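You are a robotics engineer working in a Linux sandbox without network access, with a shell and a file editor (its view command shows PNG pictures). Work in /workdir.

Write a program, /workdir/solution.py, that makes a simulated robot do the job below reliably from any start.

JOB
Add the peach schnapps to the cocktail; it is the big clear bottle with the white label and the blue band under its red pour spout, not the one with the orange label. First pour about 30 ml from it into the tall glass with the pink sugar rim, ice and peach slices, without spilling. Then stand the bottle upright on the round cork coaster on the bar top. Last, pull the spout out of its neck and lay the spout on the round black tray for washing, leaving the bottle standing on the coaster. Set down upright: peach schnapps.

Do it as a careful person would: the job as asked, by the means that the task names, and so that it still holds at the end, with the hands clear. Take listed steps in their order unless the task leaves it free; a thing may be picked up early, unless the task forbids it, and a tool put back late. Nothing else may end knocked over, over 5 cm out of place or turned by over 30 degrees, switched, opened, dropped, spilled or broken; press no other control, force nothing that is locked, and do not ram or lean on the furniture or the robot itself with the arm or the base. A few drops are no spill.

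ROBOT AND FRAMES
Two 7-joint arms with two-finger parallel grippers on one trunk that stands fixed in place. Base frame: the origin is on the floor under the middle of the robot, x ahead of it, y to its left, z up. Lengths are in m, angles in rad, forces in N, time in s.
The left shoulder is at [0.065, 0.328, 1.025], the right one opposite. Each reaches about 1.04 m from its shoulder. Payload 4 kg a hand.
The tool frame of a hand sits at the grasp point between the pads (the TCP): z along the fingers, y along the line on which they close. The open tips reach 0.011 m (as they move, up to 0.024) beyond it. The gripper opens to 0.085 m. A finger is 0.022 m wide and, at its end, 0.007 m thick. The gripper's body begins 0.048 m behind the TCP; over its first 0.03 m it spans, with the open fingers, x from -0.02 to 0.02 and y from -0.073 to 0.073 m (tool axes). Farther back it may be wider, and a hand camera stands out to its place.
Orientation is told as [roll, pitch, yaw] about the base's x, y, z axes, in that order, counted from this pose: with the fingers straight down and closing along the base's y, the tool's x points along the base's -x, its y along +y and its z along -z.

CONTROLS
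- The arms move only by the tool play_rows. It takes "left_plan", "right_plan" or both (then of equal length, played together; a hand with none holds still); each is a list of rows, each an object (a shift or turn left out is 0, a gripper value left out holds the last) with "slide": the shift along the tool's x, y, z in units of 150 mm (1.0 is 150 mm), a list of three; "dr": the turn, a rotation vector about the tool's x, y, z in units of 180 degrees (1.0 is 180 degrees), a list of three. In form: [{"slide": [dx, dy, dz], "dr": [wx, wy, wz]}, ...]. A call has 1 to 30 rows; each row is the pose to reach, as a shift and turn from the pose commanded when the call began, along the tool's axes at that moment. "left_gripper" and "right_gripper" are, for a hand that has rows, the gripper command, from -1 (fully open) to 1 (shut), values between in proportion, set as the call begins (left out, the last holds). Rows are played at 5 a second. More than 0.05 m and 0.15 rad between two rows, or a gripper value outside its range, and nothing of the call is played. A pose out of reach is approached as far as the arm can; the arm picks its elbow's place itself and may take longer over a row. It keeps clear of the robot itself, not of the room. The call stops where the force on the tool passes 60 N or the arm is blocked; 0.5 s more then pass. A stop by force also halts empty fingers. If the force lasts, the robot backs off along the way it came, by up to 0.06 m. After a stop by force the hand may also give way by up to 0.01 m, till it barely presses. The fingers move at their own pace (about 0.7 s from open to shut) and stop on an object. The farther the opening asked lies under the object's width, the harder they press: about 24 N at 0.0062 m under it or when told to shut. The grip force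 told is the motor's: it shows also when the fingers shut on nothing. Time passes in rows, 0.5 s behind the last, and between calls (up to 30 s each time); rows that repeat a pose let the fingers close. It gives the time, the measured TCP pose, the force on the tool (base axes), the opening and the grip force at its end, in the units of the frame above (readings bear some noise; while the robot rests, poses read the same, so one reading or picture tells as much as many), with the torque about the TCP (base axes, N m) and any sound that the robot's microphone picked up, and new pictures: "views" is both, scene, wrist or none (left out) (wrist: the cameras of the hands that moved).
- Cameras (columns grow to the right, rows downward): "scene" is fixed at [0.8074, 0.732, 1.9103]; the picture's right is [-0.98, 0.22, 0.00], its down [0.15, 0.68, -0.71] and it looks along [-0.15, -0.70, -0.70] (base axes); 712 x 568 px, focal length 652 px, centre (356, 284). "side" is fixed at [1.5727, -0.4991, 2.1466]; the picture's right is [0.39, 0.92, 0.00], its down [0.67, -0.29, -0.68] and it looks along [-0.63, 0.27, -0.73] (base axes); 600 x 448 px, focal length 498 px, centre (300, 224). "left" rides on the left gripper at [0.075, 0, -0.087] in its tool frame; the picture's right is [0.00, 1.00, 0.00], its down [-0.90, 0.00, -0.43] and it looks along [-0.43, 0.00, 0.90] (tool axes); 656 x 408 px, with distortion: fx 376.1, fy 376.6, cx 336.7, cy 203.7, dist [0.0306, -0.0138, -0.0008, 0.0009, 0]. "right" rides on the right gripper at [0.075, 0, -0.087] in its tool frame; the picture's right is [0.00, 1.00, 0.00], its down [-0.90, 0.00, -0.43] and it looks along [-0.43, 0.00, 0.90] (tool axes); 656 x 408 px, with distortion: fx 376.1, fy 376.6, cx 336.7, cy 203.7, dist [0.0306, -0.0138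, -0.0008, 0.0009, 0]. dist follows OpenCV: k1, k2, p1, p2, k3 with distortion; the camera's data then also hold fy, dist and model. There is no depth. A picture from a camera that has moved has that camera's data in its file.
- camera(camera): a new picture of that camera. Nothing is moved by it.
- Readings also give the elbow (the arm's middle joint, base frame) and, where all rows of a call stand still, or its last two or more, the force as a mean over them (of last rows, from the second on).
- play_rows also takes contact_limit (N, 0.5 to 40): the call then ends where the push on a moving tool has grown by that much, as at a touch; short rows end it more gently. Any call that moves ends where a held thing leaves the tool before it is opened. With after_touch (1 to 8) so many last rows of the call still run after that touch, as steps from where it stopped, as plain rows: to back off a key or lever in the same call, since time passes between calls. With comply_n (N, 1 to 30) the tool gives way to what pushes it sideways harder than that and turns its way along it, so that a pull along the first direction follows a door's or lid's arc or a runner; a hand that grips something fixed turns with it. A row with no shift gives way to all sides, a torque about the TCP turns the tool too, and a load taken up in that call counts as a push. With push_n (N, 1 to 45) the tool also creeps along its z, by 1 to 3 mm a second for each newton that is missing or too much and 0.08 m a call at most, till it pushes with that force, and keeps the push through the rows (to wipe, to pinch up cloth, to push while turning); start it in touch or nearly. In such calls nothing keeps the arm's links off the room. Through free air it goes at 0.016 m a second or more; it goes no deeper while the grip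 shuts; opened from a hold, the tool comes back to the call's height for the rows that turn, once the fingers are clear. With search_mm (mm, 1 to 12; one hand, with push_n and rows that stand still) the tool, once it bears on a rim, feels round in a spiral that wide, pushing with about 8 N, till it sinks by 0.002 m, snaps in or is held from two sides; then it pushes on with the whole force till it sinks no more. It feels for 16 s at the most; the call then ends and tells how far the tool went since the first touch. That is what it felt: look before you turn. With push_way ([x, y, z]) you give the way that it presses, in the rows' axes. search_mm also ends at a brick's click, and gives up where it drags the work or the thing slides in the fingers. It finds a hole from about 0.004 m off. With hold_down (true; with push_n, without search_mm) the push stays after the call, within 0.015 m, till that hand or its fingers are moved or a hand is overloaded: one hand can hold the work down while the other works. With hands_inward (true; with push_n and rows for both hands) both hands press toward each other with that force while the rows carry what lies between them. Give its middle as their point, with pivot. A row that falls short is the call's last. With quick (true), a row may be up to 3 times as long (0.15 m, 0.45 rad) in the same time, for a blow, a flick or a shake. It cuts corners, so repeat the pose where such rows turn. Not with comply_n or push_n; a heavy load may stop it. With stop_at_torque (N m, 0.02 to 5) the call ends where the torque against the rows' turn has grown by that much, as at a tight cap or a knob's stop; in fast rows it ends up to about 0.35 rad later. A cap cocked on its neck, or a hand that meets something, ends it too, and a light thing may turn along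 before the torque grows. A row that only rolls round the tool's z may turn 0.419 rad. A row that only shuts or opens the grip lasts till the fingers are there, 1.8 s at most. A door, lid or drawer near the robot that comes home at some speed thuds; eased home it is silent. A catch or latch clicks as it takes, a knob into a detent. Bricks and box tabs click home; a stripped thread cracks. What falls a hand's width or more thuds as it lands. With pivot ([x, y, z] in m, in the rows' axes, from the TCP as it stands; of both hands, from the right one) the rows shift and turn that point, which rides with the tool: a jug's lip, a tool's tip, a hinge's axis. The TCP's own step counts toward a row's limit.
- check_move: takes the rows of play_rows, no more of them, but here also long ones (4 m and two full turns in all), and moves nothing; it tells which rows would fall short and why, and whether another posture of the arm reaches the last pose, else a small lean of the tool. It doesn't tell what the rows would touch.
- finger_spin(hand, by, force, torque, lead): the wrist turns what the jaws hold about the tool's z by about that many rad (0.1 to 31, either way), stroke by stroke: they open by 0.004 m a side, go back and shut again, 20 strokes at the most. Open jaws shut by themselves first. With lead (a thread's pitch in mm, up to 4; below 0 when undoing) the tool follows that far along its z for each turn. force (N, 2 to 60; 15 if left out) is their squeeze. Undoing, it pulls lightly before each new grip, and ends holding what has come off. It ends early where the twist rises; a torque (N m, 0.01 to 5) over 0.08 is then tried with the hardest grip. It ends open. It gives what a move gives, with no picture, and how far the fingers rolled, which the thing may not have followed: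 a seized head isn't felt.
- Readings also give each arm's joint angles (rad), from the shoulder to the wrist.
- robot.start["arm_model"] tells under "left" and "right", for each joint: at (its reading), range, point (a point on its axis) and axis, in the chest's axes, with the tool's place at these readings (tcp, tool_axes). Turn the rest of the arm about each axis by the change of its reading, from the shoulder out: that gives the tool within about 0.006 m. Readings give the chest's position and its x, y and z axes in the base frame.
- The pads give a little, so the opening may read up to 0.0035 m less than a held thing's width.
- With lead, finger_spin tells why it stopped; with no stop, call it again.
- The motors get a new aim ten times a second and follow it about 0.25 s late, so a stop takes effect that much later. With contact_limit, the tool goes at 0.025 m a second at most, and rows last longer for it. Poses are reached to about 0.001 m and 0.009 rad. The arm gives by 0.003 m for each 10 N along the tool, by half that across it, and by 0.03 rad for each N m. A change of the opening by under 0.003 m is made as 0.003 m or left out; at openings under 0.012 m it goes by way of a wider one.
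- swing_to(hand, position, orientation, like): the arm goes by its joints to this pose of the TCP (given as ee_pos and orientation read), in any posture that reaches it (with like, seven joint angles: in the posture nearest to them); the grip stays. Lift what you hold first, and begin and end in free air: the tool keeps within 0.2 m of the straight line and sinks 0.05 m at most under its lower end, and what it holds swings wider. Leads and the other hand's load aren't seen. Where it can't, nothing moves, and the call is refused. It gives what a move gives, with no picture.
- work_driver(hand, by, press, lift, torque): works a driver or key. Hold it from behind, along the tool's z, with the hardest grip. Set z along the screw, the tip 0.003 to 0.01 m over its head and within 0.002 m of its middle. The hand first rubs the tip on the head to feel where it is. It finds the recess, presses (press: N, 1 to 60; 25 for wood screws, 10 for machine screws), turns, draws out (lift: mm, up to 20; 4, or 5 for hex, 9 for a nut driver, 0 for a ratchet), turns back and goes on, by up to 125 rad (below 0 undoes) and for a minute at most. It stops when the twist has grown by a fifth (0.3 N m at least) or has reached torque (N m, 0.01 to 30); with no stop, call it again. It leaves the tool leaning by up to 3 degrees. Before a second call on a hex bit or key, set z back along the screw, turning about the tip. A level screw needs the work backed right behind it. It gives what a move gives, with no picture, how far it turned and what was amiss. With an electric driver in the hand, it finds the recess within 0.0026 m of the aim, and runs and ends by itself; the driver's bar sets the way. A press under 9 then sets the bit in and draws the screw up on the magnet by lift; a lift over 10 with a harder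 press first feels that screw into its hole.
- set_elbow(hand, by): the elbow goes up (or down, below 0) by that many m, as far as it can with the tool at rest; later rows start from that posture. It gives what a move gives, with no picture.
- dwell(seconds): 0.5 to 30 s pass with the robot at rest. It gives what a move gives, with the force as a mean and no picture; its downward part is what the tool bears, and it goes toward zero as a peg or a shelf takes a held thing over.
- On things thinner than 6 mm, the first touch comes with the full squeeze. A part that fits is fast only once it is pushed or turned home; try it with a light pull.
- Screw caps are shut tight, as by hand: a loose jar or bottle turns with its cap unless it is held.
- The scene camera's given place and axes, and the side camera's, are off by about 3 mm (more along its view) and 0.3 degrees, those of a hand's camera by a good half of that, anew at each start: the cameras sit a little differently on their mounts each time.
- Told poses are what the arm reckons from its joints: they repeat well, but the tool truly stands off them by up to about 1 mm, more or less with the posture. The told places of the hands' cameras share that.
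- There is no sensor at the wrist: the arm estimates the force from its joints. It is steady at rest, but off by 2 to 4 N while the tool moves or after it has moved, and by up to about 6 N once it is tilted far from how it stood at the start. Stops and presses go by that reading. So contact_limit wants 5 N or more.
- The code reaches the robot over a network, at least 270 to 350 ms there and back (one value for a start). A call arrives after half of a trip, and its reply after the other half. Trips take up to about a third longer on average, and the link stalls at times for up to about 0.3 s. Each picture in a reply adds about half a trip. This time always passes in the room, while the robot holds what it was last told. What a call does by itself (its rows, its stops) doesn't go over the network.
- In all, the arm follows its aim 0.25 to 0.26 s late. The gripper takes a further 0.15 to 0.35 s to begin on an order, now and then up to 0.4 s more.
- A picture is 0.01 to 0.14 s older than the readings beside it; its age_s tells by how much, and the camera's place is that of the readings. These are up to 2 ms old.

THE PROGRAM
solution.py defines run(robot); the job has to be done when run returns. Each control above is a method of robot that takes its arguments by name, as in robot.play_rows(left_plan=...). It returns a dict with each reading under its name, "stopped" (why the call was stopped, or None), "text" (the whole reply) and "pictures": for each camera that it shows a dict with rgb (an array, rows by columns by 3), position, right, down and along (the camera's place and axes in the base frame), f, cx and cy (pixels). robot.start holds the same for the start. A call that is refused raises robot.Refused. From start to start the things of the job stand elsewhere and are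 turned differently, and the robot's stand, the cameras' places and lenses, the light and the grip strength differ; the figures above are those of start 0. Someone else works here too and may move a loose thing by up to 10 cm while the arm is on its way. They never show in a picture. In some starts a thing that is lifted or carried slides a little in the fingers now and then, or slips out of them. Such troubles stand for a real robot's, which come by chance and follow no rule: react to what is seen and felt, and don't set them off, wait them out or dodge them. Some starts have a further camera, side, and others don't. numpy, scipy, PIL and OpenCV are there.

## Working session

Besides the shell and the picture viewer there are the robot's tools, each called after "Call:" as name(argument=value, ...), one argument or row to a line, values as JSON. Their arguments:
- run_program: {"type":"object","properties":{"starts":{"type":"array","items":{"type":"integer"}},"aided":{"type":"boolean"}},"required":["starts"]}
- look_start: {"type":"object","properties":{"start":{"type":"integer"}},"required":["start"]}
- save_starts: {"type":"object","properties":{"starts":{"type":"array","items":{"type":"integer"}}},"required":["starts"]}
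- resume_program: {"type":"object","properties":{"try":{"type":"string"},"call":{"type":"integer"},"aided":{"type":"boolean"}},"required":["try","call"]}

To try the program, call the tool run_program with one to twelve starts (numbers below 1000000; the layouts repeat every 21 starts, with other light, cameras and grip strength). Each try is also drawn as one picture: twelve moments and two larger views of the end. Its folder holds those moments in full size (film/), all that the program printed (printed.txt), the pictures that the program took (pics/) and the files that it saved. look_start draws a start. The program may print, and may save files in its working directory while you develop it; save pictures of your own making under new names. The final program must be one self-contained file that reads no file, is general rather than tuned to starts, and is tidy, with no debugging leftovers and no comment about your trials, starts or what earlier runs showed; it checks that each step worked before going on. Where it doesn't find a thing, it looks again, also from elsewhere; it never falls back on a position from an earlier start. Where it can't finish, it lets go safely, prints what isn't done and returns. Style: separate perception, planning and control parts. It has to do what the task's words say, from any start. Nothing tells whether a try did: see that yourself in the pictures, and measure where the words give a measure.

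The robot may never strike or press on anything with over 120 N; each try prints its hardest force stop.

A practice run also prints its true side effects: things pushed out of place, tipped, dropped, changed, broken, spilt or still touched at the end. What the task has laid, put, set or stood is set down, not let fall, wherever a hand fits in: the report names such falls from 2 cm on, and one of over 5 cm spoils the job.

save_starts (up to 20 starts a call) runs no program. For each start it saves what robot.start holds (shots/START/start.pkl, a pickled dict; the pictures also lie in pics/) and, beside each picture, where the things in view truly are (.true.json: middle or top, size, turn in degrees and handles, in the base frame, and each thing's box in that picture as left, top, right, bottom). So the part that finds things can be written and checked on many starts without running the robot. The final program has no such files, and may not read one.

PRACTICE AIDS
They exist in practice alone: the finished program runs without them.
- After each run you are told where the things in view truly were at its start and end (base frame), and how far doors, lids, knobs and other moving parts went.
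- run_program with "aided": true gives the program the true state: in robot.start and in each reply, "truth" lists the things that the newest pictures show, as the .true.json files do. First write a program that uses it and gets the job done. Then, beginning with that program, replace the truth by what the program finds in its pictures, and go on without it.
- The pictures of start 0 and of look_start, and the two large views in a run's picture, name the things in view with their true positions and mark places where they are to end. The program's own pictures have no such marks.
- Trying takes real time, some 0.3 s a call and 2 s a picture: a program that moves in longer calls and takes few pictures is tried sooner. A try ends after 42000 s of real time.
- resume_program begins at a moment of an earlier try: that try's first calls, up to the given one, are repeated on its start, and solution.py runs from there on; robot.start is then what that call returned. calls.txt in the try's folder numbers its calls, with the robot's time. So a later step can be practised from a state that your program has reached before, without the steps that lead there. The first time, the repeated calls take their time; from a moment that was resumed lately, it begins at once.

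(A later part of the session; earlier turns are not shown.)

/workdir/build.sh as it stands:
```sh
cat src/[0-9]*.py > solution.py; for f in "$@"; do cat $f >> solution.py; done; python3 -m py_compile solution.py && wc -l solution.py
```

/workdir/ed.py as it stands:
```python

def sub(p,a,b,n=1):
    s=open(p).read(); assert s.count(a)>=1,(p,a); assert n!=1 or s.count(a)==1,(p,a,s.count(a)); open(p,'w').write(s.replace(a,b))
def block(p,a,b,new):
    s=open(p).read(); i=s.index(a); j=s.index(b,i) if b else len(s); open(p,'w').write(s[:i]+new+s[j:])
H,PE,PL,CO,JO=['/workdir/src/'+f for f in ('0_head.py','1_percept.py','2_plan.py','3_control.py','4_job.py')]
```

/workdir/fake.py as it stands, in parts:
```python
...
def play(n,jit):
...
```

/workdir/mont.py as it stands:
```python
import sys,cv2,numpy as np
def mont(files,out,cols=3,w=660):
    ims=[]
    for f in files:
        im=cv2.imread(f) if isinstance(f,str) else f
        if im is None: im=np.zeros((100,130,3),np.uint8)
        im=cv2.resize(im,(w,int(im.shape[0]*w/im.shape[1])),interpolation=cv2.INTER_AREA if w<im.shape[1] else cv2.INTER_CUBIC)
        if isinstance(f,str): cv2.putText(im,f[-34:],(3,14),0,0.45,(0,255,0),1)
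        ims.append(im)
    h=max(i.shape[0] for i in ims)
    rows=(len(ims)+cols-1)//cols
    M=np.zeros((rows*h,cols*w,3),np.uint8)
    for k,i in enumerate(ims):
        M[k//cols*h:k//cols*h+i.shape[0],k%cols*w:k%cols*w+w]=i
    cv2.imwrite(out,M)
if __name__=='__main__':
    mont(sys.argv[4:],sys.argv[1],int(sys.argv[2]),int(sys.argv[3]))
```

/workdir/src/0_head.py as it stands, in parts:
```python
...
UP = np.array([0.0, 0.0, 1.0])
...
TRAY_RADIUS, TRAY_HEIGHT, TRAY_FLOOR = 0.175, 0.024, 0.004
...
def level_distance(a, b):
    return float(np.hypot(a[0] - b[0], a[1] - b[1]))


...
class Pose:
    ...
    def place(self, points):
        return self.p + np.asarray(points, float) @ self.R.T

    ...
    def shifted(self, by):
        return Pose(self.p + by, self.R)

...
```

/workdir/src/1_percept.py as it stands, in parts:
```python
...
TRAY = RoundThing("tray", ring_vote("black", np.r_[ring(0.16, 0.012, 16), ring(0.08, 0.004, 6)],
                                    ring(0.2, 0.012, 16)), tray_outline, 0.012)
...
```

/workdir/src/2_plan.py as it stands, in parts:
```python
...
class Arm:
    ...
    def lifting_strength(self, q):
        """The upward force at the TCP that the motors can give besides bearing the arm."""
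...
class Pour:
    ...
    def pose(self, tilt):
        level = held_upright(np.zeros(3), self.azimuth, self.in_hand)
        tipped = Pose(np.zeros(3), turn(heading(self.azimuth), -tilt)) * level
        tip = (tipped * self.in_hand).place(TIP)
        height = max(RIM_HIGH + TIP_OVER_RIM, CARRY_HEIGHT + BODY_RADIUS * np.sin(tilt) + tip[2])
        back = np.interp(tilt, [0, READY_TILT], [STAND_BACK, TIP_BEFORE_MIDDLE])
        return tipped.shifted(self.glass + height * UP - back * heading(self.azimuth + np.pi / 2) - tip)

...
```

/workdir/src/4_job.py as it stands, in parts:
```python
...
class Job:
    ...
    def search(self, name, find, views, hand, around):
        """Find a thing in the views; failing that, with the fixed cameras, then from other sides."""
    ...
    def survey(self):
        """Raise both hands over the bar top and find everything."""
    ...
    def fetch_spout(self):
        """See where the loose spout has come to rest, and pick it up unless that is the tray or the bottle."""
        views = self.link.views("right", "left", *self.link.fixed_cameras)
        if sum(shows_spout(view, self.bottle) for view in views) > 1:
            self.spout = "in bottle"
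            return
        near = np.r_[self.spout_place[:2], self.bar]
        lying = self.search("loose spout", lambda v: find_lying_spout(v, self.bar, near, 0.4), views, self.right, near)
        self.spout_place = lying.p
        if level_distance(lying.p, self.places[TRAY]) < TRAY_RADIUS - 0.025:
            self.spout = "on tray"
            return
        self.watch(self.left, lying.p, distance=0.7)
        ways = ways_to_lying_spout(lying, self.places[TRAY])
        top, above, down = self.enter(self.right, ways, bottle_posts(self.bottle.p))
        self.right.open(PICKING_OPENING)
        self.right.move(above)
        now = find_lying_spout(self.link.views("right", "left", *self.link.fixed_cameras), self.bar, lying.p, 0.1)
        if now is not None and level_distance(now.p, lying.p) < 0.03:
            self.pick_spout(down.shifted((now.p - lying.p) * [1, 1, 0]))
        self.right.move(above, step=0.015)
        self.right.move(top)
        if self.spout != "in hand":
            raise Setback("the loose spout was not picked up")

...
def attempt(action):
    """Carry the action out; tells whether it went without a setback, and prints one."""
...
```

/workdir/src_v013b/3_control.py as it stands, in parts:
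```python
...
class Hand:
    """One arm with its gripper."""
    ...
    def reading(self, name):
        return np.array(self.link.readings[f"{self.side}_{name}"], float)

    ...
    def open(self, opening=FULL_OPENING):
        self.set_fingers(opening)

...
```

Call:
run_program(
  starts=[1,6,7,11,16,19],
)

```text
start 1: the program ran to its end; ended at 247 s after 125 calls; force stops 0; side effects: none; picture: runs/018_start1/film.png
truly, at the start (base frame, m): peach schnapps bottle middle [0.556, -0.269, 1.091], turned -121.0 degrees; sugar-rimmed glass middle [0.694, -0.062, 1.058], turned 90.0 degrees; coaster middle [0.5, 0.012, 0.948], turned -144.0 degrees; round tray middle [0.93, -0.06, 0.957], turned 90.0 degrees; pour spout middle [0.556, -0.269, 1.252], turned -121.0 degrees; peach vodka bottle middle [0.71, -0.418, 1.088], turned 114.0 degrees; pour spout middle [0.71, -0.418, 1.246], turned 114.0 degrees; ice cube middle [0.722, 0.362, 0.995], turned 94.0 degrees; ice cube middle [0.735, 0.316, 1.001], turned 48.0 degrees; ice cube middle [0.731, 0.33, 0.976], turned 106.0 degrees; ice cube middle [0.741, 0.401, 0.993], turned 103.0 degrees; ice cube middle [0.754, 0.367, 0.994], turned -135.0 degrees; ice cube middle [0.761, 0.303, 0.992], turned 108.0 degrees; ice cube middle [0.764, 0.337, 0.993], turned 106.0 degrees; ice cube middle [0.701, -0.076, 1.139], turned 88.0 degrees; ice cube middle [0.687, -0.049, 1.166], turned 97.0 degrees
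truly, at the end (base frame, m): peach schnapps bottle middle [0.498, 0.015, 1.097], turned 24.0 degrees; sugar-rimmed glass middle [0.694, -0.062, 1.058], turned 90.0 degrees; coaster middle [0.5, 0.011, 0.948], turned -144.0 degrees; round tray middle [0.93, -0.06, 0.957], turned 90.0 degrees; ice cube middle [0.687, -0.049, 1.166], turned 97.0 degrees; ice cube middle [0.704, -0.047, 1.138], turned 84.0 degrees; ice cube middle [0.701, -0.076, 1.138], turned 88.0 degrees; ice cube middle [0.735, 0.316, 1.001], turned 48.0 degrees; ice cube middle [0.785, 0.31, 1.012], turned 84.0 degrees; ice cube middle [0.761, 0.303, 0.992], turned 108.0 degrees; pour spout middle [0.71, -0.418, 1.246], turned 114.0 degrees; plain tall glass middle [0.88, 0.185, 1.058], turned 90.0 degrees; ice cube middle [0.722, 0.362, 0.995], turned 94.0 degrees; ice cube middle [0.822, 0.306, 1.015], turned 123.0 degrees
truly, parts that move: scored flap turns from 0 (shut) to 80 (open) degrees: 0 at the start, 0 to 0 on the way, 0 at the end; ring pull turns from 0 (shut) to 85 (open) degrees: -0 at the start, -0 to -0 on the way, -0 at the end
The level has sunk by about 26 ml.
Setback: the robot refused swing_to: it found no way there; nothing moved.
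Setback: the right fingers have closed on nothing.
Done: the schnapps is poured, the bottle stands on the coaster, the spout lies on the tray.

start 6: the program ran to its end; ended at 247 s after 122 calls; force stops 0; side effects: none; picture: runs/018_start6/film.png
truly, at the start (base frame, m): peach schnapps bottle middle [0.496, 0.027, 1.091], turned 64.0 degrees; sugar-rimmed glass middle [0.694, -0.012, 1.058], turned 90.0 degrees; coaster middle [0.532, 0.184, 0.948], turned -157.0 degrees; round tray middle [0.963, -0.02, 0.957], turned -9.0 degrees; peach vodka bottle middle [0.71, -0.368, 1.088], turned 114.0 degrees; pour spout middle [0.496, 0.027, 1.252], turned 64.0 degrees; pour spout middle [0.71, -0.368, 1.246], turned 114.0 degrees; ice cube middle [0.722, 0.412, 0.995], turned 94.0 degrees; ice cube middle [0.735, 0.366, 1.001], turned 48.0 degrees; ice cube middle [0.731, 0.38, 0.976], turned 106.0 degrees; ice cube middle [0.741, 0.451, 0.993], turned 103.0 degrees; ice cube middle [0.761, 0.353, 0.992], turned 108.0 degrees; ice cube middle [0.754, 0.417, 0.994], turned -135.0 degrees; ice cube middle [0.764, 0.387, 0.993], turned 106.0 degrees; ice cube middle [0.785, 0.36, 1.012], turned 84.0 degrees; ice bucket middle [0.785, 0.41, 1.005], turned 90.0 degrees
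truly, at the end (base frame, m): peach schnapps bottle middle [0.527, 0.181, 1.097], turned 28.0 degrees; sugar-rimmed glass middle [0.694, -0.012, 1.058], turned 90.0 degrees; coaster middle [0.531, 0.183, 0.948], turned -157.0 degrees; round tray middle [0.963, -0.02, 0.957], turned -9.0 degrees; ice cube middle [0.687, 0.001, 1.166], turned 97.0 degrees; ice cube middle [0.704, 0.003, 1.138], turned 85.0 degrees; ice cube middle [0.674, -0.007, 1.139], turned 84.0 degrees; ice cube middle [0.701, -0.026, 1.138], turned 88.0 degrees; ice cube middle [0.735, 0.366, 1.001], turned 48.0 degrees; ice cube middle [0.785, 0.36, 1.012], turned 84.0 degrees; plain tall glass middle [0.88, 0.235, 1.058], turned 90.0 degrees; ice cube middle [0.761, 0.353, 0.992], turned 108.0 degrees; ice cube middle [0.822, 0.356, 1.015], turned 123.0 degrees; ice cube middle [0.722, 0.412, 0.995], turned 94.0 degrees; ice cube middle [0.764, 0.387, 0.993], turned 106.0 degrees; ice cube middle [0.731, 0.38, 0.976], turned 106.0 degrees
truly, parts that move: scored flap turns from 0 (shut) to 80 (open) degrees: 0 at the start, 0 to 0 on the way, 0 at the end; ring pull turns from 0 (shut) to 85 (open) degrees: -0 at the start, -0 to -0 on the way, -0 at the end
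The level has sunk by about 38 ml.
Done: the schnapps is poured, the bottle stands on the coaster, the spout lies on the tray.

start 7: the program ran to its end; ended at 242 s after 126 calls; force stops 0; side effects: none; picture: runs/018_start7/film.png
truly, at the start (base frame, m): peach schnapps bottle middle [0.588, -0.193, 1.091], turned -59.0 degrees; sugar-rimmed glass middle [0.644, -0.012, 1.058], turned 90.0 degrees; coaster middle [0.54, 0.158, 0.948], turned 133.0 degrees; round tray middle [1.046, -0.012, 0.957], turned -95.0 degrees; pour spout middle [0.588, -0.193, 1.252], turned -59.0 degrees; peach vodka bottle middle [0.66, -0.368, 1.088], turned 114.0 degrees; pour spout middle [0.66, -0.368, 1.246], turned 114.0 degrees; ice cube middle [0.672, 0.412, 0.995], turned 94.0 degrees; ice cube middle [0.685, 0.366, 1.001], turned 48.0 degrees; ice cube middle [0.681, 0.38, 0.976], turned 106.0 degrees; ice cube middle [0.691, 0.451, 0.993], turned 103.0 degrees; ice cube middle [0.711, 0.353, 0.992], turned 108.0 degrees; ice cube middle [0.704, 0.417, 0.994], turned -135.0 degrees; ice cube middle [0.685, 0.442, 0.965], turned 69.0 degrees; ice cube middle [0.714, 0.387, 0.993], turned 106.0 degrees; ice cube middle [0.735, 0.36, 1.012], turned 84.0 degrees
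truly, at the end (base frame, m): peach schnapps bottle middle [0.54, 0.161, 1.097], turned 4.0 degrees; sugar-rimmed glass middle [0.644, -0.012, 1.058], turned 90.0 degrees; coaster middle [0.54, 0.157, 0.948], turned 133.0 degrees; round tray middle [1.046, -0.012, 0.957], turned -95.0 degrees; ice cube middle [0.637, 0.001, 1.166], turned 97.0 degrees; ice cube middle [0.624, -0.007, 1.14], turned 84.0 degrees; ice cube middle [0.651, -0.026, 1.138], turned 88.0 degrees; ice cube middle [0.654, 0.003, 1.138], turned 84.0 degrees; plain tall glass middle [0.83, 0.235, 1.058], turned 90.0 degrees; pour spout middle [0.66, -0.368, 1.246], turned 114.0 degrees; ice cube middle [0.772, 0.356, 1.015], turned 123.0 degrees; ice cube middle [0.735, 0.36, 1.012], turned 84.0 degrees; ice cube middle [0.685, 0.366, 1.001], turned 48.0 degrees; ice cube middle [0.796, 0.39, 1.015], turned 98.0 degrees; ice cube middle [0.711, 0.353, 0.992], turned 108.0 degrees; ice cube middle [0.786, 0.424, 1.018], turned 89.0 degrees
truly, parts that move: scored flap turns from 0 (shut) to 80 (open) degrees: 0 at the start, 0 to 0 on the way, 0 at the end; ring pull turns from 0 (shut) to 85 (open) degrees: -0 at the start, -0 to -0 on the way, -0 at the end
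The level has sunk by about 28 ml.
Done: the schnapps is poured, the bottle stands on the coaster, the spout lies on the tray.

start 11: the program ran to its end; ended at 222 s after 121 calls; force stops 0; side effects: none; picture: runs/018_start11/film.png
truly, at the start (base frame, m): peach schnapps bottle middle [0.503, -0.104, 1.091], turned -9.0 degrees; sugar-rimmed glass middle [0.744, -0.062, 1.058], turned 90.0 degrees; coaster middle [0.562, 0.113, 0.948], turned 81.0 degrees; round tray middle [1.024, -0.076, 0.957], turned 90.0 degrees; pour spout middle [0.503, -0.104, 1.252], turned -9.0 degrees; peach vodka bottle middle [0.76, -0.418, 1.088], turned 114.0 degrees; pour spout middle [0.76, -0.418, 1.246], turned 114.0 degrees; ice cube middle [0.785, 0.316, 1.001], turned 48.0 degrees; ice cube middle [0.791, 0.401, 0.993], turned 103.0 degrees; ice cube middle [0.724, -0.057, 1.14], turned 84.0 degrees
truly, at the end (base frame, m): peach schnapps bottle middle [0.56, 0.118, 1.097], turned 24.0 degrees; sugar-rimmed glass middle [0.744, -0.062, 1.058], turned 90.0 degrees; coaster middle [0.561, 0.112, 0.948], turned 81.0 degrees; round tray middle [1.024, -0.076, 0.957], turned 90.0 degrees; ice cube middle [0.737, -0.049, 1.166], turned 97.0 degrees; ice cube middle [0.754, -0.047, 1.138], turned 84.0 degrees; ice cube middle [0.724, -0.057, 1.14], turned 84.0 degrees; ice cube middle [0.751, -0.076, 1.138], turned 88.0 degrees; plain tall glass middle [0.93, 0.185, 1.058], turned 90.0 degrees; ice cube middle [0.785, 0.316, 1.001], turned 48.0 degrees; ice cube middle [0.835, 0.31, 1.012], turned 84.0 degrees; ice cube middle [0.811, 0.303, 0.992], turned 108.0 degrees; ice cube middle [0.872, 0.306, 1.015], turned 123.0 degrees; ice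 cube middle [0.814, 0.337, 0.993], turned 106.0 degrees
truly, parts that move: scored flap turns from 0 (shut) to 80 (open) degrees: 0 at the start, 0 to 0 on the way, 0 at the end; ring pull turns from 0 (shut) to 85 (open) degrees: -0 at the start, -0 to -0 on the way, -0 at the end
The level has sunk by about 27 ml.
Done: the schnapps is poured, the bottle stands on the coaster, the spout lies on the tray.

start 16: the program ran to its end; ended at 222 s after 119 calls; force stops 0; side effects: none; picture: runs/018_start16/film.png
truly, at the start (base frame, m): peach schnapps bottle middle [0.555, -0.137, 1.091], turned 21.0 degrees; sugar-rimmed glass middle [0.694, -0.012, 1.058], turned 90.0 degrees; coaster middle [0.539, 0.065, 0.948], turned -153.0 degrees; round tray middle [0.93, -0.01, 0.957], turned 90.0 degrees; pour spout middle [0.555, -0.137, 1.252], turned 21.0 degrees; peach vodka bottle middle [0.71, -0.368, 1.088], turned 114.0 degrees; pour spout middle [0.71, -0.368, 1.246], turned 114.0 degrees; ice cube middle [0.722, 0.412, 0.995], turned 94.0 degrees; ice cube middle [0.735, 0.366, 1.001], turned 48.0 degrees; ice cube middle [0.731, 0.38, 0.976], turned 106.0 degrees; ice cube middle [0.741, 0.451, 0.993], turned 103.0 degrees; ice cube middle [0.761, 0.353, 0.992], turned 108.0 degrees; ice cube middle [0.735, 0.442, 0.965], turned 69.0 degrees; ice cube middle [0.754, 0.417, 0.994], turned -135.0 degrees; ice cube middle [0.764, 0.387, 0.993], turned 106.0 degrees; ice cube middle [0.785, 0.36, 1.012], turned 84.0 degrees
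truly, at the end (base frame, m): peach schnapps bottle middle [0.536, 0.063, 1.097], turned 13.0 degrees; sugar-rimmed glass middle [0.694, -0.012, 1.058], turned 90.0 degrees; coaster middle [0.538, 0.064, 0.948], turned -153.0 degrees; round tray middle [0.93, -0.01, 0.957], turned 90.0 degrees; ice cube middle [0.687, 0.001, 1.166], turned 97.0 degrees; ice cube middle [0.704, 0.003, 1.138], turned 85.0 degrees; ice cube middle [0.674, -0.007, 1.139], turned 84.0 degrees; ice cube middle [0.735, 0.366, 1.001], turned 48.0 degrees; ice cube middle [0.785, 0.36, 1.012], turned 84.0 degrees; ice cube middle [0.822, 0.356, 1.015], turned 123.0 degrees; ice cube middle [0.761, 0.353, 0.992], turned 108.0 degrees; ice cube middle [0.722, 0.412, 0.995], turned 94.0 degrees; ice cube middle [0.701, -0.026, 1.138], turned 88.0 degrees; ice cube middle [0.764, 0.387, 0.993], turned 106.0 degrees; pour spout middle [0.71, -0.368, 1.246], turned 114.0 degrees; plain tall glass middle [0.88, 0.235, 1.058], turned 90.0 degrees
truly, parts that move: scored flap turns from 0 (shut) to 80 (open) degrees: 0 at the start, 0 to 0 on the way, 0 at the end; ring pull turns from 0 (shut) to 85 (open) degrees: -0 at the start, -0 to -0 on the way, -0 at the end
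The level has sunk by about 26 ml.
Done: the schnapps is poured, the bottle stands on the coaster, the spout lies on the tray.

start 19: the program ran to its end; ended at 229 s after 123 calls; force stops 0; side effects: none; picture: runs/018_start19/film.png
truly, at the start (base frame, m): peach schnapps bottle middle [0.539, 0.054, 1.091], turned -86.0 degrees; sugar-rimmed glass middle [0.644, 0.038, 1.058], turned 90.0 degrees; coaster middle [0.412, 0.239, 0.948], turned -163.0 degrees; round tray middle [0.88, 0.04, 0.957], turned 90.0 degrees; peach vodka bottle middle [0.66, -0.318, 1.088], turned 114.0 degrees; pour spout middle [0.66, -0.318, 1.246], turned 114.0 degrees; pour spout middle [0.539, 0.054, 1.252], turned -86.0 degrees; ice cube middle [0.672, 0.462, 0.995], turned 94.0 degrees; ice cube middle [0.714, 0.437, 0.993], turned 106.0 degrees; ice cube middle [0.704, 0.467, 0.994], turned -135.0 degrees; ice cube middle [0.691, 0.501, 0.993], turned 103.0 degrees; ice cube middle [0.624, 0.043, 1.14], turned 84.0 degrees; ice cube middle [0.637, 0.051, 1.166], turned 97.0 degrees; ice cube middle [0.654, 0.053, 1.139], turned 84.0 degrees; ice bucket middle [0.735, 0.46, 1.005], turned 90.0 degrees; ice cube middle [0.74, 0.474, 1.006], turned 156.0 degrees
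truly, at the end (base frame, m): peach schnapps bottle middle [0.414, 0.246, 1.097], turned 19.0 degrees; sugar-rimmed glass middle [0.644, 0.038, 1.058], turned 90.0 degrees; coaster middle [0.413, 0.239, 0.948], turned -162.0 degrees; round tray middle [0.88, 0.04, 0.957], turned 90.0 degrees; ice cube middle [0.637, 0.051, 1.166], turned 97.0 degrees; ice cube middle [0.654, 0.053, 1.138], turned 84.0 degrees; ice cube middle [0.624, 0.043, 1.139], turned 84.0 degrees; ice cube middle [0.685, 0.416, 1.001], turned 48.0 degrees; ice cube middle [0.735, 0.41, 1.012], turned 84.0 degrees; ice cube middle [0.651, 0.024, 1.138], turned 88.0 degrees; ice cube middle [0.672, 0.462, 0.995], turned 94.0 degrees; ice cube middle [0.711, 0.403, 0.992], turned 108.0 degrees; ice cube middle [0.772, 0.406, 1.015], turned 123.0 degrees; ice cube middle [0.714, 0.437, 0.993], turned 106.0 degrees; ice cube middle [0.704, 0.467, 0.994], turned -135.0 degrees; ice cube middle [0.74, 0.474, 1.006], turned 156.0 degrees
truly, parts that move: scored flap turns from 0 (shut) to 80 (open) degrees: 0 at the start, 0 to 0 on the way, 0 at the end; ring pull turns from 0 (shut) to 85 (open) degrees: -0 at the start, -0 to -0 on the way, -0 at the end
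The level has sunk by about 28 ml.
Setback: the right fingers have closed on nothing.
Done: the schnapps is poured, the bottle stands on the coaster, the spout lies on the tray.
```

```bash
cd /workdir && grep -B6 -A8 "REFUSED" runs/018_start1/log.txt | grep -v "cam " | cut -c1-215; for s in 1 19; do echo == $s; grep -B3 -A22 "left the tool" runs/018_start$s/log.txt | grep -E "left the tool|lying|tray|^[0-9]+ play_ r" | head -6| sed 's/ q \[[^]]*\]//' | cut -c1-190; done; grep -c "" runs/018_start1/log.txt; grep -h "left the tool" runs/012_start5[01]/log.txt | sed 's/ q \[[^]]*\]//' | cut -c1-190
```

```text
  > shows_band False
96 play_ r 3 t 189.1 [0.4966, 0.0115, 1.3299] q [-1.07, 0.42, -1.82, 1.79, -0.79, 0.22, 1.22] e 1.4119 F [5.2, 0.7, -1.6] o 0.0288 43.4   
97 play_ l 4 t 191.1 [0.4983, 0.0135, 1.0746] q [-0.24, 0.68, -0.38, 2.05, 1.46, -1.25, -0.41] e 1.3531 F [1.2, -1.1, -0.8] o 0.0849 0.0   
98 play_ l 4 t 193.0 [0.4841, 0.0927, 1.0751] q [-0.41, 0.66, -0.32, 2.08, 1.64, -1.38, -0.44] e 1.3579 F [2.0, -2.6, -0.4] o 0.0849 0.0   
FALSE tray [0.049, -0.0656, 0.0]
99 play_ r 4 t 194.7 [0.4958, 0.0121, 1.4067] q [-1.22, 0.26, -1.84, 1.56, -0.75, 0.48, 1.03] e 1.4329 F [3.5, -1.0, -1.2] o 0.0288 43.4   
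100 swing_to REFUSED the robot refused swing_to: it found no way there; nothing moved
101 play_ l 4 t 197.2 [0.4842, 0.0922, 1.075] q [-0.41, 0.66, -0.32, 2.08, 1.64, -1.38, -0.44] e 1.3579 F [1.8, -2.2, -0.1] o 0.0849 0.1   
102 play_ l 11 t 200.3 [0.4827, 0.0923, 1.4077] q [-0.47, 0.17, -0.35, 1.5, 1.64, -1.52, -1.48] e 1.44 F [2.4, -0.9, -1.7] o 0.0849 0.0   
103 swing r 0 t 207.0 [0.6932, -0.2445, 1.4072] q [0.2, 0.15, 0.17, 1.08, -0.26, 0.81, 0.24] e 1.4401 F [4.5, -2.6, 0.8] o 0.0299 44.4  [0.22, 0.15, 0.21, 1.09, -0.27, 0.81, 0.25] 
104 play_ r 1 t 208.2 [0.6923, -0.2448, 1.4063] q [0.2, 0.15, 0.17, 1.09, -0.26, 0.8, 0.24] e 1.441 F [4.1, -3.0, -0.4] o 0.0299 43.6   
105 play_ l 8 t 211.2 [0.6457, 0.1058, 1.3778] q [0.04, 0.13, -0.16, 1.24, 2.6, -0.75, -2.53] e 1.442 F [0.7, 0.1, 0.0] o 0.0849 0.0   
107 play_ r 17 t 216.9 [0.8771, -0.2032, 1.053] q [0.2, 0.87, 0.2, 0.72, -0.27, 0.91, 0.2] e 1.2971 F [2.9, -1.1, 1.5] o 0.0283 43.9   
== 1
114 play_ r 17 t 231.7 [0.8882, -0.1763, 1.05] e 1.309 F [4.9, -1.8, 0.9] o 0.0221 1.4   
  > find_round tray [0.9329, -0.0615, 0.9468]
116 play_ r 4 t 232.9 [0.8877, -0.1763, 1.0493] e 1.309 F [4.4, -2.1, 1.7] o 0.0 35.6 stopped in row 1 (right hand): the held thing left the tool; the commanded pose is now the measured one 
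117 play_ r 4 t 235.6 [0.8877, -0.1764, 1.0493] e 1.308 F [4.3, -2.0, 0.3] o 0.0851 0.1   
118 play_ r 13 t 239.2 [0.6963, -0.2344, 1.4073] e 1.442 F [4.3, -2.4, 1.1] o 0.0851 0.1   
  > find_lying_spout [1.0127, -0.1691, 0.966] -171
== 19
114 play_ r 17 t 215.6 [0.8278, 0.0094, 1.0495] e 1.2811 F [0.8, -1.6, -2.0] o 0.0 24.8 stopped in row 17 (right hand): the held thing left the tool; the commanded pose is now the measured o
115 play_ r 4 t 218.0 [0.8277, 0.0095, 1.0494] e 1.2811 F [1.0, -1.5, -1.9] o 0.0852 0.1   
116 play_ r 13 t 221.6 [0.6929, -0.1389, 1.4065] e 1.4132 F [0.1, 0.0, -1.6] o 0.0852 0.1   
  > find_lying_spout [0.7662, 0.1343, 0.9624] -155
122 play_ r 11 t 228.4 [0.2562, 0.0202, 1.3711] e 1.345 F [0.8, -2.7, -2.0] o 0.0852 0.0   
174
74 play_ r 3 t 157.5 [0.9862, -0.0356, 1.0052] e 1.1791 F [1.4, 2.0, 2.6] o 0.0 26.1 stopped in row 3 (right hand): the held thing left the tool; the commanded pose is now the measured one  
86 play_ r 17 t 176.3 [0.9266, -0.1693, 1.0487] e 1.2861 F [-1.0, -1.0, -1.1] o 0.0 23.5 stopped in row 17 (right hand): the held thing left the tool; the commanded pose is now the measured 
```

```bash
cd /workdir && cat > t14.py <<'E'
import glob,re,sys
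for run in sorted(sum([glob.glob(g) for g in sys.argv[1:]],[])):
    L=[l for l in open(run+'/log.txt') if re.match(r'\d+ (play_|swing|set_e) r',l)]
    rows=[]
    for l in L:
        m=re.search(r't ([\d.]+) \[.*?, .*?, (.*?)\].* o ([\d.]+) ([\d.]+)',l); t,z,o,g=map(float,m.groups())
        if o<.04: rows.append((t,z,o,g))
        elif rows: break
    if rows: print(run[5:].replace('_start',':'),'g%d'%rows[0][3],'%ds'%(rows[-1][0]-rows[0][0]),' '.join('%d'%round(r[2]*1e4) for r in rows))
E
python3 t14.py 'runs/012*' 'runs/013*' 'runs/014*' 'runs/018*'
```

```text
012:42 g22 32s 300 300 300 300 297 297 297 297 297
012:43 g36 31s 296 296 296 296 292 292 292 292 292
012:44 g38 33s 296 296 296 296 296 296 296 296 296
012:45 g32 35s 295 295 295 295 295 295 295 295 295
012:46 g44 32s 301 301 301 301 301 301 294 294 294
012:47 g33 33s 299 299 299 299 299 299 299 299 299
012:48 g26 30s 296 296 296 296 296 296 296 296 296
012:49 g41 32s 297 297 297 297 297 297 297 297 297
012:50 g33 30s 299 299 299 299 297 297 297 0
012:51 g32 26s 296 296 296 296 296 296 0
013:52 g37 35s 287 287 287 287 287 287 287 287 287 287
013:53 g35 34s 300 300 300 300 300 300 300 300 287 287
013:54 g22 37s 296 296 296 296 296 296 296 296 296 296
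013:56 g40 36s 295 295 295 295 295 295 295 295 295 295
013:57 g43 32s 300 300 300 300 300 300 296 296 296 296
013:58 g38 32s 299 299 299 299 299 299 299 299 289 289
013:59 g22 34s 297 297 297 297 297 297 297 297 297 297
013:60 g39 34s 299 288 288 288 288 288 297 297 297 297
013:61 g37 33s 296 296 296 296 296 296 296 296 296 296
013:62 g20 34s 296 296 296 296 296 296 296 296 296 296
013:69 g40 31s 296 296 296 296 296 296 296 296 296 296
014:63 g35 32s 300 300 300 300 300 300 300 300 288 288
014:72 g41 34s 296 296 296 296 296 296 296 296 296 296
014:75 g26 34s 296 296 296 296 296 296 296 296 296 296
014:76 g32 33s 289 289 289 289 296 296 296 296 296 296
014:78 g20 32s 296 296 296 296 296 296 296 296 296 296
014:80 g42 34s 300 300 300 300 295 295 295 295 295 295
014:81 g42 34s 296 296 296 296 296 296 296 296 296 296
014:82 g37 35s 300 300 300 300 300 300 300 300 295 295
014:83 g34 33s 300 300 300 300 300 300 296 296 296 296
014:97 g41 31s 289 289 289 289 289 289 289 289 289 289
018:1 g43 49s 288 288 288 288 299 299 283 283 283 283 221 0
018:11 g41 48s 300 300 300 300 300 300 300 296 296 296 296 296 296 296
018:16 g23 51s 296 296 296 296 296 296 296 296 296 296 296 296 296 296 296
018:19 g31 27s 296 296 296 296 296 296 0
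018:6 g22 51s 300 300 300 300 300 300 300 300 300 300 300 300 296 296
018:7 g28 49s 288 288 288 288 296 296 296 296 296 296 296 296 296 296
```

```bash
cd /workdir && python3 - <<'E'
from ed import *
sub(JO,"        if level_distance(lying.p, self.places[TRAY]) < TRAY_RADIUS - 0.025:\n","""        ends = lying.place([[0.035, 0, 0], [-0.035, 0, 0]])
        if max(level_distance(end, self.places[TRAY]) for end in ends) < TRAY_RADIUS:
""")
E
cat > m_pull.py <<'E'

# ---- development: measure the pull
_travel = Hand.travel
def _t(self, goals, step, *a, **k):
    if self.side == "right" and step == 0.003:
        f0, z0, out = self.load, self.pose.p[2], []
        for i in range(14):
            self.play([self.pose.shifted(0.0015 * UP)] * 2)
            out.append((round(1000 * (self.pose.p[2] - z0), 1), round(self.load - f0)))
            if out[-1][1] < 0.5 * max(f for _, f in out) and out[-1][0] > 8:
                break
        print("PULL", [f for _, f in out], "z", out[-1][0], "grip", self.reading("grip_force"), "model", round(float(self.arm.lifting_strength(self.joints))))
    return _travel(self, goals, step, *a, **k)
Hand.travel = _t
def run(robot):
    job = Job(robot)
    job.survey()
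    job.poured = 30
    attempt(job.stand_on_coaster)
    attempt(job.pull_spout)
E
bash build.sh dev_tail.py m_pull.py
```

```text
1749 solution.py
```

Call:
run_program(
  starts=[104,125,146,167,188,209,230,251],
)

```text
start 104: the program ran to its end; ended at 125 s after 69 calls; force stops 0; side effects: schnapps/cap is still touched; picture: runs/019_start104/film.png
truly, at the start (base frame, m): peach schnapps bottle middle [0.509, -0.128, 1.091], turned 82.0 degrees; sugar-rimmed glass middle [0.744, -0.012, 1.058], turned 90.0 degrees; coaster middle [0.69, 0.175, 0.948], turned 34.0 degrees; round tray middle [0.99, -0.023, 0.957], turned -179.0 degrees; pour spout middle [0.509, -0.128, 1.252], turned 82.0 degrees; peach vodka bottle middle [0.76, -0.368, 1.088], turned 114.0 degrees; pour spout middle [0.76, -0.368, 1.246], turned 114.0 degrees; ice cube middle [0.772, 0.412, 0.995], turned 94.0 degrees; ice cube middle [0.785, 0.366, 1.001], turned 48.0 degrees; ice cube middle [0.781, 0.38, 0.976], turned 106.0 degrees
truly, at the end (base frame, m): peach schnapps bottle middle [0.693, 0.17, 1.097], turned 129.0 degrees; sugar-rimmed glass middle [0.744, -0.012, 1.058], turned 90.0 degrees; coaster middle [0.69, 0.174, 0.948], turned 34.0 degrees; round tray middle [0.99, -0.023, 0.957], turned -179.0 degrees; pour spout middle [0.695, 0.171, 1.337], turned 129.0 degrees; ice cube middle [0.724, -0.007, 1.14], turned 84.0 degrees; ice cube middle [0.754, 0.003, 1.139], turned 84.0 degrees; ice cube middle [0.737, 0.001, 1.166], turned 97.0 degrees; ice cube middle [0.751, -0.026, 1.139], turned 88.0 degrees; ice cube middle [0.785, 0.366, 1.001], turned 48.0 degrees; ice cube middle [0.811, 0.353, 0.992], turned 108.0 degrees;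 ice cube middle [0.781, 0.38, 0.976], turned 106.0 degrees; ice cube middle [0.835, 0.36, 1.012], turned 84.0 degrees; ice cube middle [0.772, 0.412, 0.995], turned 94.0 degrees; ice cube middle [0.814, 0.387, 0.993], turned 106.0 degrees; ice cube middle [0.84, 0.364, 0.966], turned 83.0 degrees
PULL [2, 6, 12, 15, 17, 17, 18, 20, 22, 21, 23, 24, 25, 25] z 8.3 grip 25.1 model 28

start 125: the program ran to its end; ended at 115 s after 61 calls; force stops 0; side effects: schnapps/cap is still touched; picture: runs/019_start125/film.png
truly, at the start (base frame, m): peach schnapps bottle middle [0.509, -0.128, 1.091], turned 82.0 degrees; sugar-rimmed glass middle [0.744, -0.012, 1.058], turned 90.0 degrees; coaster middle [0.69, 0.175, 0.948], turned 34.0 degrees; round tray middle [0.99, -0.023, 0.957], turned -179.0 degrees; pour spout middle [0.509, -0.128, 1.252], turned 82.0 degrees; peach vodka bottle middle [0.76, -0.368, 1.088], turned 114.0 degrees; pour spout middle [0.76, -0.368, 1.246], turned 114.0 degrees; ice cube middle [0.772, 0.412, 0.995], turned 94.0 degrees; ice cube middle [0.785, 0.366, 1.001], turned 48.0 degrees
truly, at the end (base frame, m): peach schnapps bottle middle [0.69, 0.171, 1.097], turned 140.0 degrees; sugar-rimmed glass middle [0.744, -0.012, 1.058], turned 90.0 degrees; coaster middle [0.69, 0.175, 0.948], turned 34.0 degrees; round tray middle [0.99, -0.023, 0.957], turned -179.0 degrees; pour spout middle [0.69, 0.172, 1.338], turned 140.0 degrees; ice cube middle [0.737, 0.001, 1.166], turned 97.0 degrees; ice cube middle [0.751, -0.026, 1.139], turned 88.0 degrees; ice cube middle [0.785, 0.366, 1.001], turned 48.0 degrees; ice cube middle [0.811, 0.353, 0.992], turned 108.0 degrees; ice cube middle [0.835, 0.36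, 1.012], turned 84.0 degrees; ice cube middle [0.772, 0.412, 0.995], turned 94.0 degrees; ice cube middle [0.814, 0.387, 0.993], turned 106.0 degrees; plain tall glass middle [0.93, 0.235, 1.058], turned 90.0 degrees; ice cube middle [0.872, 0.356, 1.015], turned 123.0 degrees; ice cube middle [0.804, 0.417, 0.994], turned -135.0 degrees; ice cube middle [0.836, 0.4, 0.965], turned -102.0 degrees
PULL [3, 9, 12, 13, -1, 0] z 8.8 grip 44.8 model 30

start 146: the program ran to its end; ended at 126 s after 69 calls; force stops 0; side effects: schnapps/cap is still touched; picture: runs/019_start146/film.png
truly, at the start (base frame, m): peach schnapps bottle middle [0.509, -0.128, 1.091], turned 82.0 degrees; sugar-rimmed glass middle [0.744, -0.012, 1.058], turned 90.0 degrees; coaster middle [0.69, 0.175, 0.948], turned 34.0 degrees; round tray middle [0.99, -0.023, 0.957], turned -179.0 degrees; pour spout middle [0.509, -0.128, 1.252], turned 82.0 degrees; peach vodka bottle middle [0.76, -0.368, 1.088], turned 114.0 degrees; pour spout middle [0.76, -0.368, 1.246], turned 114.0 degrees; ice cube middle [0.772, 0.412, 0.995], turned 94.0 degrees; ice cube middle [0.785, 0.366, 1.001], turned 48.0 degrees
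truly, at the end (base frame, m): peach schnapps bottle middle [0.689, 0.175, 1.097], turned 133.0 degrees; sugar-rimmed glass middle [0.744, -0.012, 1.058], turned 90.0 degrees; coaster middle [0.69, 0.175, 0.948], turned 34.0 degrees; round tray middle [0.99, -0.023, 0.957], turned -179.0 degrees; pour spout middle [0.69, 0.176, 1.311], turned 132.0 degrees; ice cube middle [0.737, 0.001, 1.166], turned 97.0 degrees; ice cube middle [0.751, -0.026, 1.139], turned 88.0 degrees; ice cube middle [0.785, 0.366, 1.001], turned 48.0 degrees; ice cube middle [0.811, 0.353, 0.992], turned 108.0 degrees; ice cube middle [0.835, 0.36, 1.012], turned 84.0 degrees; ice cube middle [0.772, 0.412, 0.995], turned 94.0 degrees; ice cube middle [0.814, 0.387, 0.993], turned 106.0 degrees; plain tall glass middle [0.93, 0.235, 1.058], turned 90.0 degrees; ice cube middle [0.804, 0.417, 0.994], turned -135.0 degrees; ice cube middle [0.872, 0.356, 1.015], turned 123.0 degrees; ice cube middle [0.836, 0.4, 0.965], turned -102.0 degrees
PULL [2, 8, 12, 14, 16, 16, 18, 18, 19, 20, 21, 22, 23, 24] z 8.4 grip 24.7 model 29

start 167: the program ran to its end; ended at 122 s after 63 calls; force stops 0; side effects: schnapps/cap is still touched; picture: runs/019_start167/film.png
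truly, at the start (base frame, m): peach schnapps bottle middle [0.509, -0.128, 1.091], turned 82.0 degrees; sugar-rimmed glass middle [0.744, -0.012, 1.058], turned 90.0 degrees; coaster middle [0.69, 0.175, 0.948], turned 34.0 degrees; round tray middle [0.99, -0.023, 0.957], turned -179.0 degrees; pour spout middle [0.509, -0.128, 1.252], turned 82.0 degrees; peach vodka bottle middle [0.76, -0.368, 1.088], turned 114.0 degrees; pour spout middle [0.76, -0.368, 1.246], turned 114.0 degrees; ice cube middle [0.772, 0.412, 0.995], turned 94.0 degrees
truly, at the end (base frame, m): peach schnapps bottle middle [0.69, 0.172, 1.097], turned 129.0 degrees; sugar-rimmed glass middle [0.744, -0.012, 1.058], turned 90.0 degrees; coaster middle [0.69, 0.174, 0.948], turned 34.0 degrees; round tray middle [0.99, -0.023, 0.957], turned -179.0 degrees; pour spout middle [0.691, 0.171, 1.338], turned 129.0 degrees; ice cube middle [0.724, -0.007, 1.14], turned 84.0 degrees; ice cube middle [0.754, 0.003, 1.139], turned 84.0 degrees; ice cube middle [0.737, 0.001, 1.166], turned 97.0 degrees; ice cube middle [0.751, -0.026, 1.139], turned 88.0 degrees; ice cube middle [0.835, 0.36, 1.012], turned 84.0 degrees; ice cube middle [0.772, 0.412, 0.995], turned 94.0 degrees; ice cube middle [0.814, 0.387, 0.993], turned 106.0 degrees; plain tall glass middle [0.93, 0.235, 1.058], turned 90.0 degrees; ice cube middle [0.872, 0.356, 1.015], turned 123.0 degrees; ice cube middle [0.804, 0.417, 0.994], turned -135.0 degrees; ice bucket middle [0.835, 0.41, 1.005], turned 90.0 degrees
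PULL [3, 8, 13, 15, 15, 17, 17, 18, 1] z 12.5 grip 21.2 model 30

start 188: the program ran to its end; ended at 111 s after 61 calls; force stops 0; side effects: schnapps/cap is still touched; picture: runs/019_start188/film.png
truly, at the start (base frame, m): peach schnapps bottle middle [0.509, -0.128, 1.091], turned 82.0 degrees; sugar-rimmed glass middle [0.744, -0.012, 1.058], turned 90.0 degrees; coaster middle [0.69, 0.175, 0.948], turned 34.0 degrees; round tray middle [0.99, -0.023, 0.957], turned -179.0 degrees; pour spout middle [0.509, -0.128, 1.252], turned 82.0 degrees; peach vodka bottle middle [0.76, -0.368, 1.088], turned 114.0 degrees; pour spout middle [0.76, -0.368, 1.246], turned 114.0 degrees; ice cube middle [0.772, 0.412, 0.995], turned 94.0 degrees; ice cube middle [0.785, 0.366, 1.001], turned 48.0 degrees; ice cube middle [0.781, 0.38, 0.976], turned 106.0 degrees
truly, at the end (base frame, m): peach schnapps bottle middle [0.694, 0.175, 1.097], turned 83.0 degrees; sugar-rimmed glass middle [0.744, -0.012, 1.058], turned 90.0 degrees; coaster middle [0.691, 0.175, 0.948], turned 34.0 degrees; round tray middle [0.99, -0.023, 0.957], turned -179.0 degrees; pour spout middle [0.696, 0.173, 1.338], turned 82.0 degrees; ice cube middle [0.785, 0.366, 1.001], turned 48.0 degrees; ice cube middle [0.811, 0.353, 0.992], turned 108.0 degrees; ice cube middle [0.781, 0.38, 0.976], turned 106.0 degrees; ice cube middle [0.737, 0.001, 1.166], turned 97.0 degrees; ice cube middle [0.772, 0.412, 0.995], turned 94.0 degrees; ice cube middle [0.835, 0.36, 1.012], turned 84.0 degrees; ice cube middle [0.814, 0.387, 0.993], turned 106.0 degrees; ice cube middle [0.724, -0.007, 1.14], turned 84.0 degrees; ice cube middle [0.754, 0.003, 1.139], turned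 84.0 degrees; ice cube middle [0.804, 0.417, 0.994], turned -135.0 degrees; ice cube middle [0.84, 0.364, 0.966], turned 83.0 degrees
PULL [2, 4, 7, 9, 12, 16, 0] z 10.4 grip 34.7 model 29

start 209: the program ran to its end; ended at 111 s after 60 calls; force stops 0; side effects: schnapps/cap is still touched; picture: runs/019_start209/film.png
truly, at the start (base frame, m): peach schnapps bottle middle [0.509, -0.128, 1.091], turned 82.0 degrees; sugar-rimmed glass middle [0.744, -0.012, 1.058], turned 90.0 degrees; coaster middle [0.69, 0.175, 0.948], turned 34.0 degrees; round tray middle [0.99, -0.023, 0.957], turned -179.0 degrees; pour spout middle [0.509, -0.128, 1.252], turned 82.0 degrees; peach vodka bottle middle [0.76, -0.368, 1.088], turned 114.0 degrees; pour spout middle [0.76, -0.368, 1.246], turned 114.0 degrees; ice cube middle [0.772, 0.412, 0.995], turned 94.0 degrees
truly, at the end (base frame, m): peach schnapps bottle middle [0.69, 0.169, 1.097], turned 81.0 degrees; sugar-rimmed glass middle [0.744, -0.012, 1.058], turned 90.0 degrees; coaster middle [0.689, 0.174, 0.948], turned 34.0 degrees; round tray middle [0.99, -0.023, 0.957], turned -179.0 degrees; pour spout middle [0.692, 0.172, 1.337], turned 80.0 degrees; ice cube middle [0.737, 0.001, 1.166], turned 97.0 degrees; ice cube middle [0.772, 0.412, 0.995], turned 94.0 degrees; ice cube middle [0.835, 0.36, 1.012], turned 84.0 degrees; ice cube middle [0.724, -0.007, 1.14], turned 84.0 degrees; ice cube middle [0.754, 0.003, 1.139], turned 84.0 degrees; ice cube middle [0.814, 0.387, 0.993], turned 106.0 degrees; ice cube middle [0.804, 0.417, 0.994], turned -135.0 degrees; ice cube middle [0.751, -0.026, 1.139], turned 88.0 degrees; ice cube middle [0.872, 0.356, 1.015],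 turned 123.0 degrees; ice bucket middle [0.835, 0.41, 1.005], turned 90.0 degrees; ice cube middle [0.791, 0.451, 0.993], turned 103.0 degrees
PULL [2, 8, 13, -1, 0, -1] z 9.0 grip 28.0 model 29

start 230: the program ran to its end; ended at 116 s after 63 calls; force stops 0; side effects: schnapps/cap is still touched; picture: runs/019_start230/film.png
truly, at the start (base frame, m): peach schnapps bottle middle [0.509, -0.128, 1.091], turned 82.0 degrees; sugar-rimmed glass middle [0.744, -0.012, 1.058], turned 90.0 degrees; coaster middle [0.69, 0.175, 0.948], turned 34.0 degrees; round tray middle [0.99, -0.023, 0.957], turned -179.0 degrees; pour spout middle [0.509, -0.128, 1.252], turned 82.0 degrees; peach vodka bottle middle [0.76, -0.368, 1.088], turned 114.0 degrees; pour spout middle [0.76, -0.368, 1.246], turned 114.0 degrees; ice cube middle [0.772, 0.412, 0.995], turned 94.0 degrees
truly, at the end (base frame, m): peach schnapps bottle middle [0.692, 0.177, 1.097], turned 138.0 degrees; sugar-rimmed glass middle [0.744, -0.012, 1.058], turned 90.0 degrees; coaster middle [0.691, 0.175, 0.948], turned 34.0 degrees; round tray middle [0.99, -0.023, 0.957], turned -179.0 degrees; pour spout middle [0.692, 0.177, 1.338], turned 137.0 degrees; ice cube middle [0.724, -0.007, 1.14], turned 84.0 degrees; ice cube middle [0.754, 0.003, 1.139], turned 84.0 degrees; ice cube middle [0.737, 0.001, 1.166], turned 97.0 degrees; ice cube middle [0.751, -0.026, 1.139], turned 88.0 degrees; ice cube middle [0.811, 0.353, 0.992], turned 108.0 degrees; ice cube middle [0.835, 0.36, 1.012], turned 84.0 degrees; ice cube middle [0.772, 0.412, 0.995], turned 94.0 degrees; ice cube middle [0.814, 0.387, 0.993], turned 106.0 degrees; plain tall glass middle [0.93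, 0.235, 1.058], turned 90.0 degrees; ice cube middle [0.804, 0.417, 0.994], turned -135.0 degrees; ice cube middle [0.872, 0.356, 1.015], turned 123.0 degrees
PULL [2, 8, 13, 14, 16, 16, 18, 18, 7] z 9.2 grip 38.5 model 28

start 251: the program ran to its end; ended at 137 s after 79 calls; force stops 0; side effects: schnapps/cap is still touched; picture: runs/019_start251/film.png
truly, at the start (base frame, m): peach schnapps bottle middle [0.509, -0.128, 1.091], turned 82.0 degrees; sugar-rimmed glass middle [0.744, -0.012, 1.058], turned 90.0 degrees; coaster middle [0.69, 0.175, 0.948], turned 34.0 degrees; round tray middle [0.99, -0.023, 0.957], turned -179.0 degrees; pour spout middle [0.509, -0.128, 1.252], turned 82.0 degrees; peach vodka bottle middle [0.76, -0.368, 1.088], turned 114.0 degrees; pour spout middle [0.76, -0.368, 1.246], turned 114.0 degrees; ice cube middle [0.772, 0.412, 0.995], turned 94.0 degrees; ice cube middle [0.785, 0.366, 1.001], turned 48.0 degrees
truly, at the end (base frame, m): peach schnapps bottle middle [0.696, 0.173, 1.097], turned 140.0 degrees; sugar-rimmed glass middle [0.744, -0.012, 1.058], turned 90.0 degrees; coaster middle [0.69, 0.174, 0.948], turned 34.0 degrees; round tray middle [0.99, -0.023, 0.957], turned -179.0 degrees; pour spout middle [0.696, 0.172, 1.339], turned 139.0 degrees; ice cube middle [0.754, 0.003, 1.139], turned 84.0 degrees; ice cube middle [0.737, 0.001, 1.166], turned 97.0 degrees; ice cube middle [0.751, -0.026, 1.139], turned 88.0 degrees; ice cube middle [0.785, 0.366, 1.001], turned 48.0 degrees; ice cube middle [0.811, 0.353, 0.992], turned 108.0 degrees; ice cube middle [0.835, 0.36, 1.012], turned 84.0 degrees; ice cube middle [0.772, 0.412, 0.995], turned 94.0 degrees; ice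 cube middle [0.814, 0.387, 0.993], turned 106.0 degrees; plain tall glass middle [0.93, 0.235, 1.058], turned 90.0 degrees; ice cube middle [0.872, 0.356, 1.015], turned 123.0 degrees; ice cube middle [0.804, 0.417, 0.994], turned -135.0 degrees
PULL [4, 10, 13, 14, 15, 16, 17, 18, 18, 20, 22, 22, 23, -1] z 18.8 grip 42.6 model 28
```

```bash
cd /workdir && for s in 146 104; do tail -22 runs/019_start$s/log.txt | grep -v "cam " | sed 's/ q \[[^]]*\]//' | sed -n '1p;8p;13,22p' | cut -c1-170; echo; done; python3 mont.py tmp/o.png 2 656 $(ls runs/019_start146/pics/*right.png | tail -2) $(ls runs/019_start104/pics/*right.png | tail -1) $(ls runs/019_start146/film/*.png | tail -1)
```

```text
49 play_ r 1 t 96.5 [0.6849, 0.1714, 1.2488] e 1.259 F [0.6, -2.3, -0.5] o 0.0852 0.1   
56 play_ r 2 t 106.4 [0.6863, 0.1716, 1.2513] e 1.2621 F [-0.9, -2.2, -15.5] o 0.03 25.0   
61 play_ r 2 t 112.7 [0.687, 0.1714, 1.2548] e 1.268 F [-0.4, -1.4, -19.8] o 0.03 25.0   
62 play_ r 2 t 113.9 [0.6872, 0.1711, 1.2555] e 1.2688 F [-0.1, -0.6, -20.8] o 0.03 24.8   
63 play_ r 2 t 115.2 [0.6868, 0.1715, 1.2563] e 1.27 F [-0.2, -0.7, -22.0] o 0.03 24.5   
64 play_ r 2 t 116.4 [0.6871, 0.1718, 1.2568] e 1.271 F [-0.8, -0.6, -22.7] o 0.03 24.7   
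65 play_ r 11 t 119.4 [0.6845, 0.1718, 1.3019] e 1.2971 F [2.6, -2.0, 0.6] o 0.0172 24.7   
  > shows_band False
67 play_ r 2 t 121.1 [0.6858, 0.1713, 1.3267] e 1.318 F [0.1, -2.4, 0.6] o 0.0172 25.1   
68 play_ l 4 t 124.4 [0.6878, 0.175, 1.0715] e 1.298 F [2.2, -1.6, 1.8] o 0.0852 0.1   
69 play_ l 4 t 126.1 [0.6091, 0.1622, 1.0741] e 1.3141 F [0.7, -1.5, 0.2] o 0.0852 0.0   

49 play_ r 1 t 95.8 [0.6937, 0.1681, 1.2466] e 1.2543 F [1.4, -1.7, 2.7] o 0.0852 0.1   
56 play_ r 2 t 105.8 [0.695, 0.1682, 1.2492] e 1.2611 F [2.4, -2.3, -12.9] o 0.03 24.8   
61 play_ r 2 t 112.0 [0.6957, 0.1679, 1.2529] e 1.266 F [1.3, -2.8, -18.2] o 0.03 24.3   
62 play_ r 2 t 113.2 [0.6955, 0.1681, 1.2533] e 1.266 F [1.5, -2.7, -19.1] o 0.03 25.2   
63 play_ r 2 t 114.5 [0.6958, 0.1681, 1.2543] e 1.267 F [2.0, -2.3, -20.3] o 0.03 24.4   
64 play_ r 2 t 115.8 [0.6957, 0.1682, 1.2551] e 1.268 F [2.0, -2.1, -20.3] o 0.03 25.1   
65 play_ r 11 t 118.8 [0.6914, 0.1693, 1.2981] e 1.2948 F [3.8, -1.1, 0.7] o 0.03 24.6   
  > shows_band False
67 play_ r 2 t 120.7 [0.6939, 0.1684, 1.3266] e 1.3159 F [3.4, 0.1, 2.3] o 0.03 24.8   
68 play_ l 4 t 122.7 [0.6943, 0.1705, 1.0733] e 1.297 F [-2.4, 5.7, -0.4] o 0.0852 0.1   
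69 play_ l 4 t 124.4 [0.6153, 0.1569, 1.0732] e 1.312 F [-0.6, 3.5, 1.5] o 0.0852 0.1   
```

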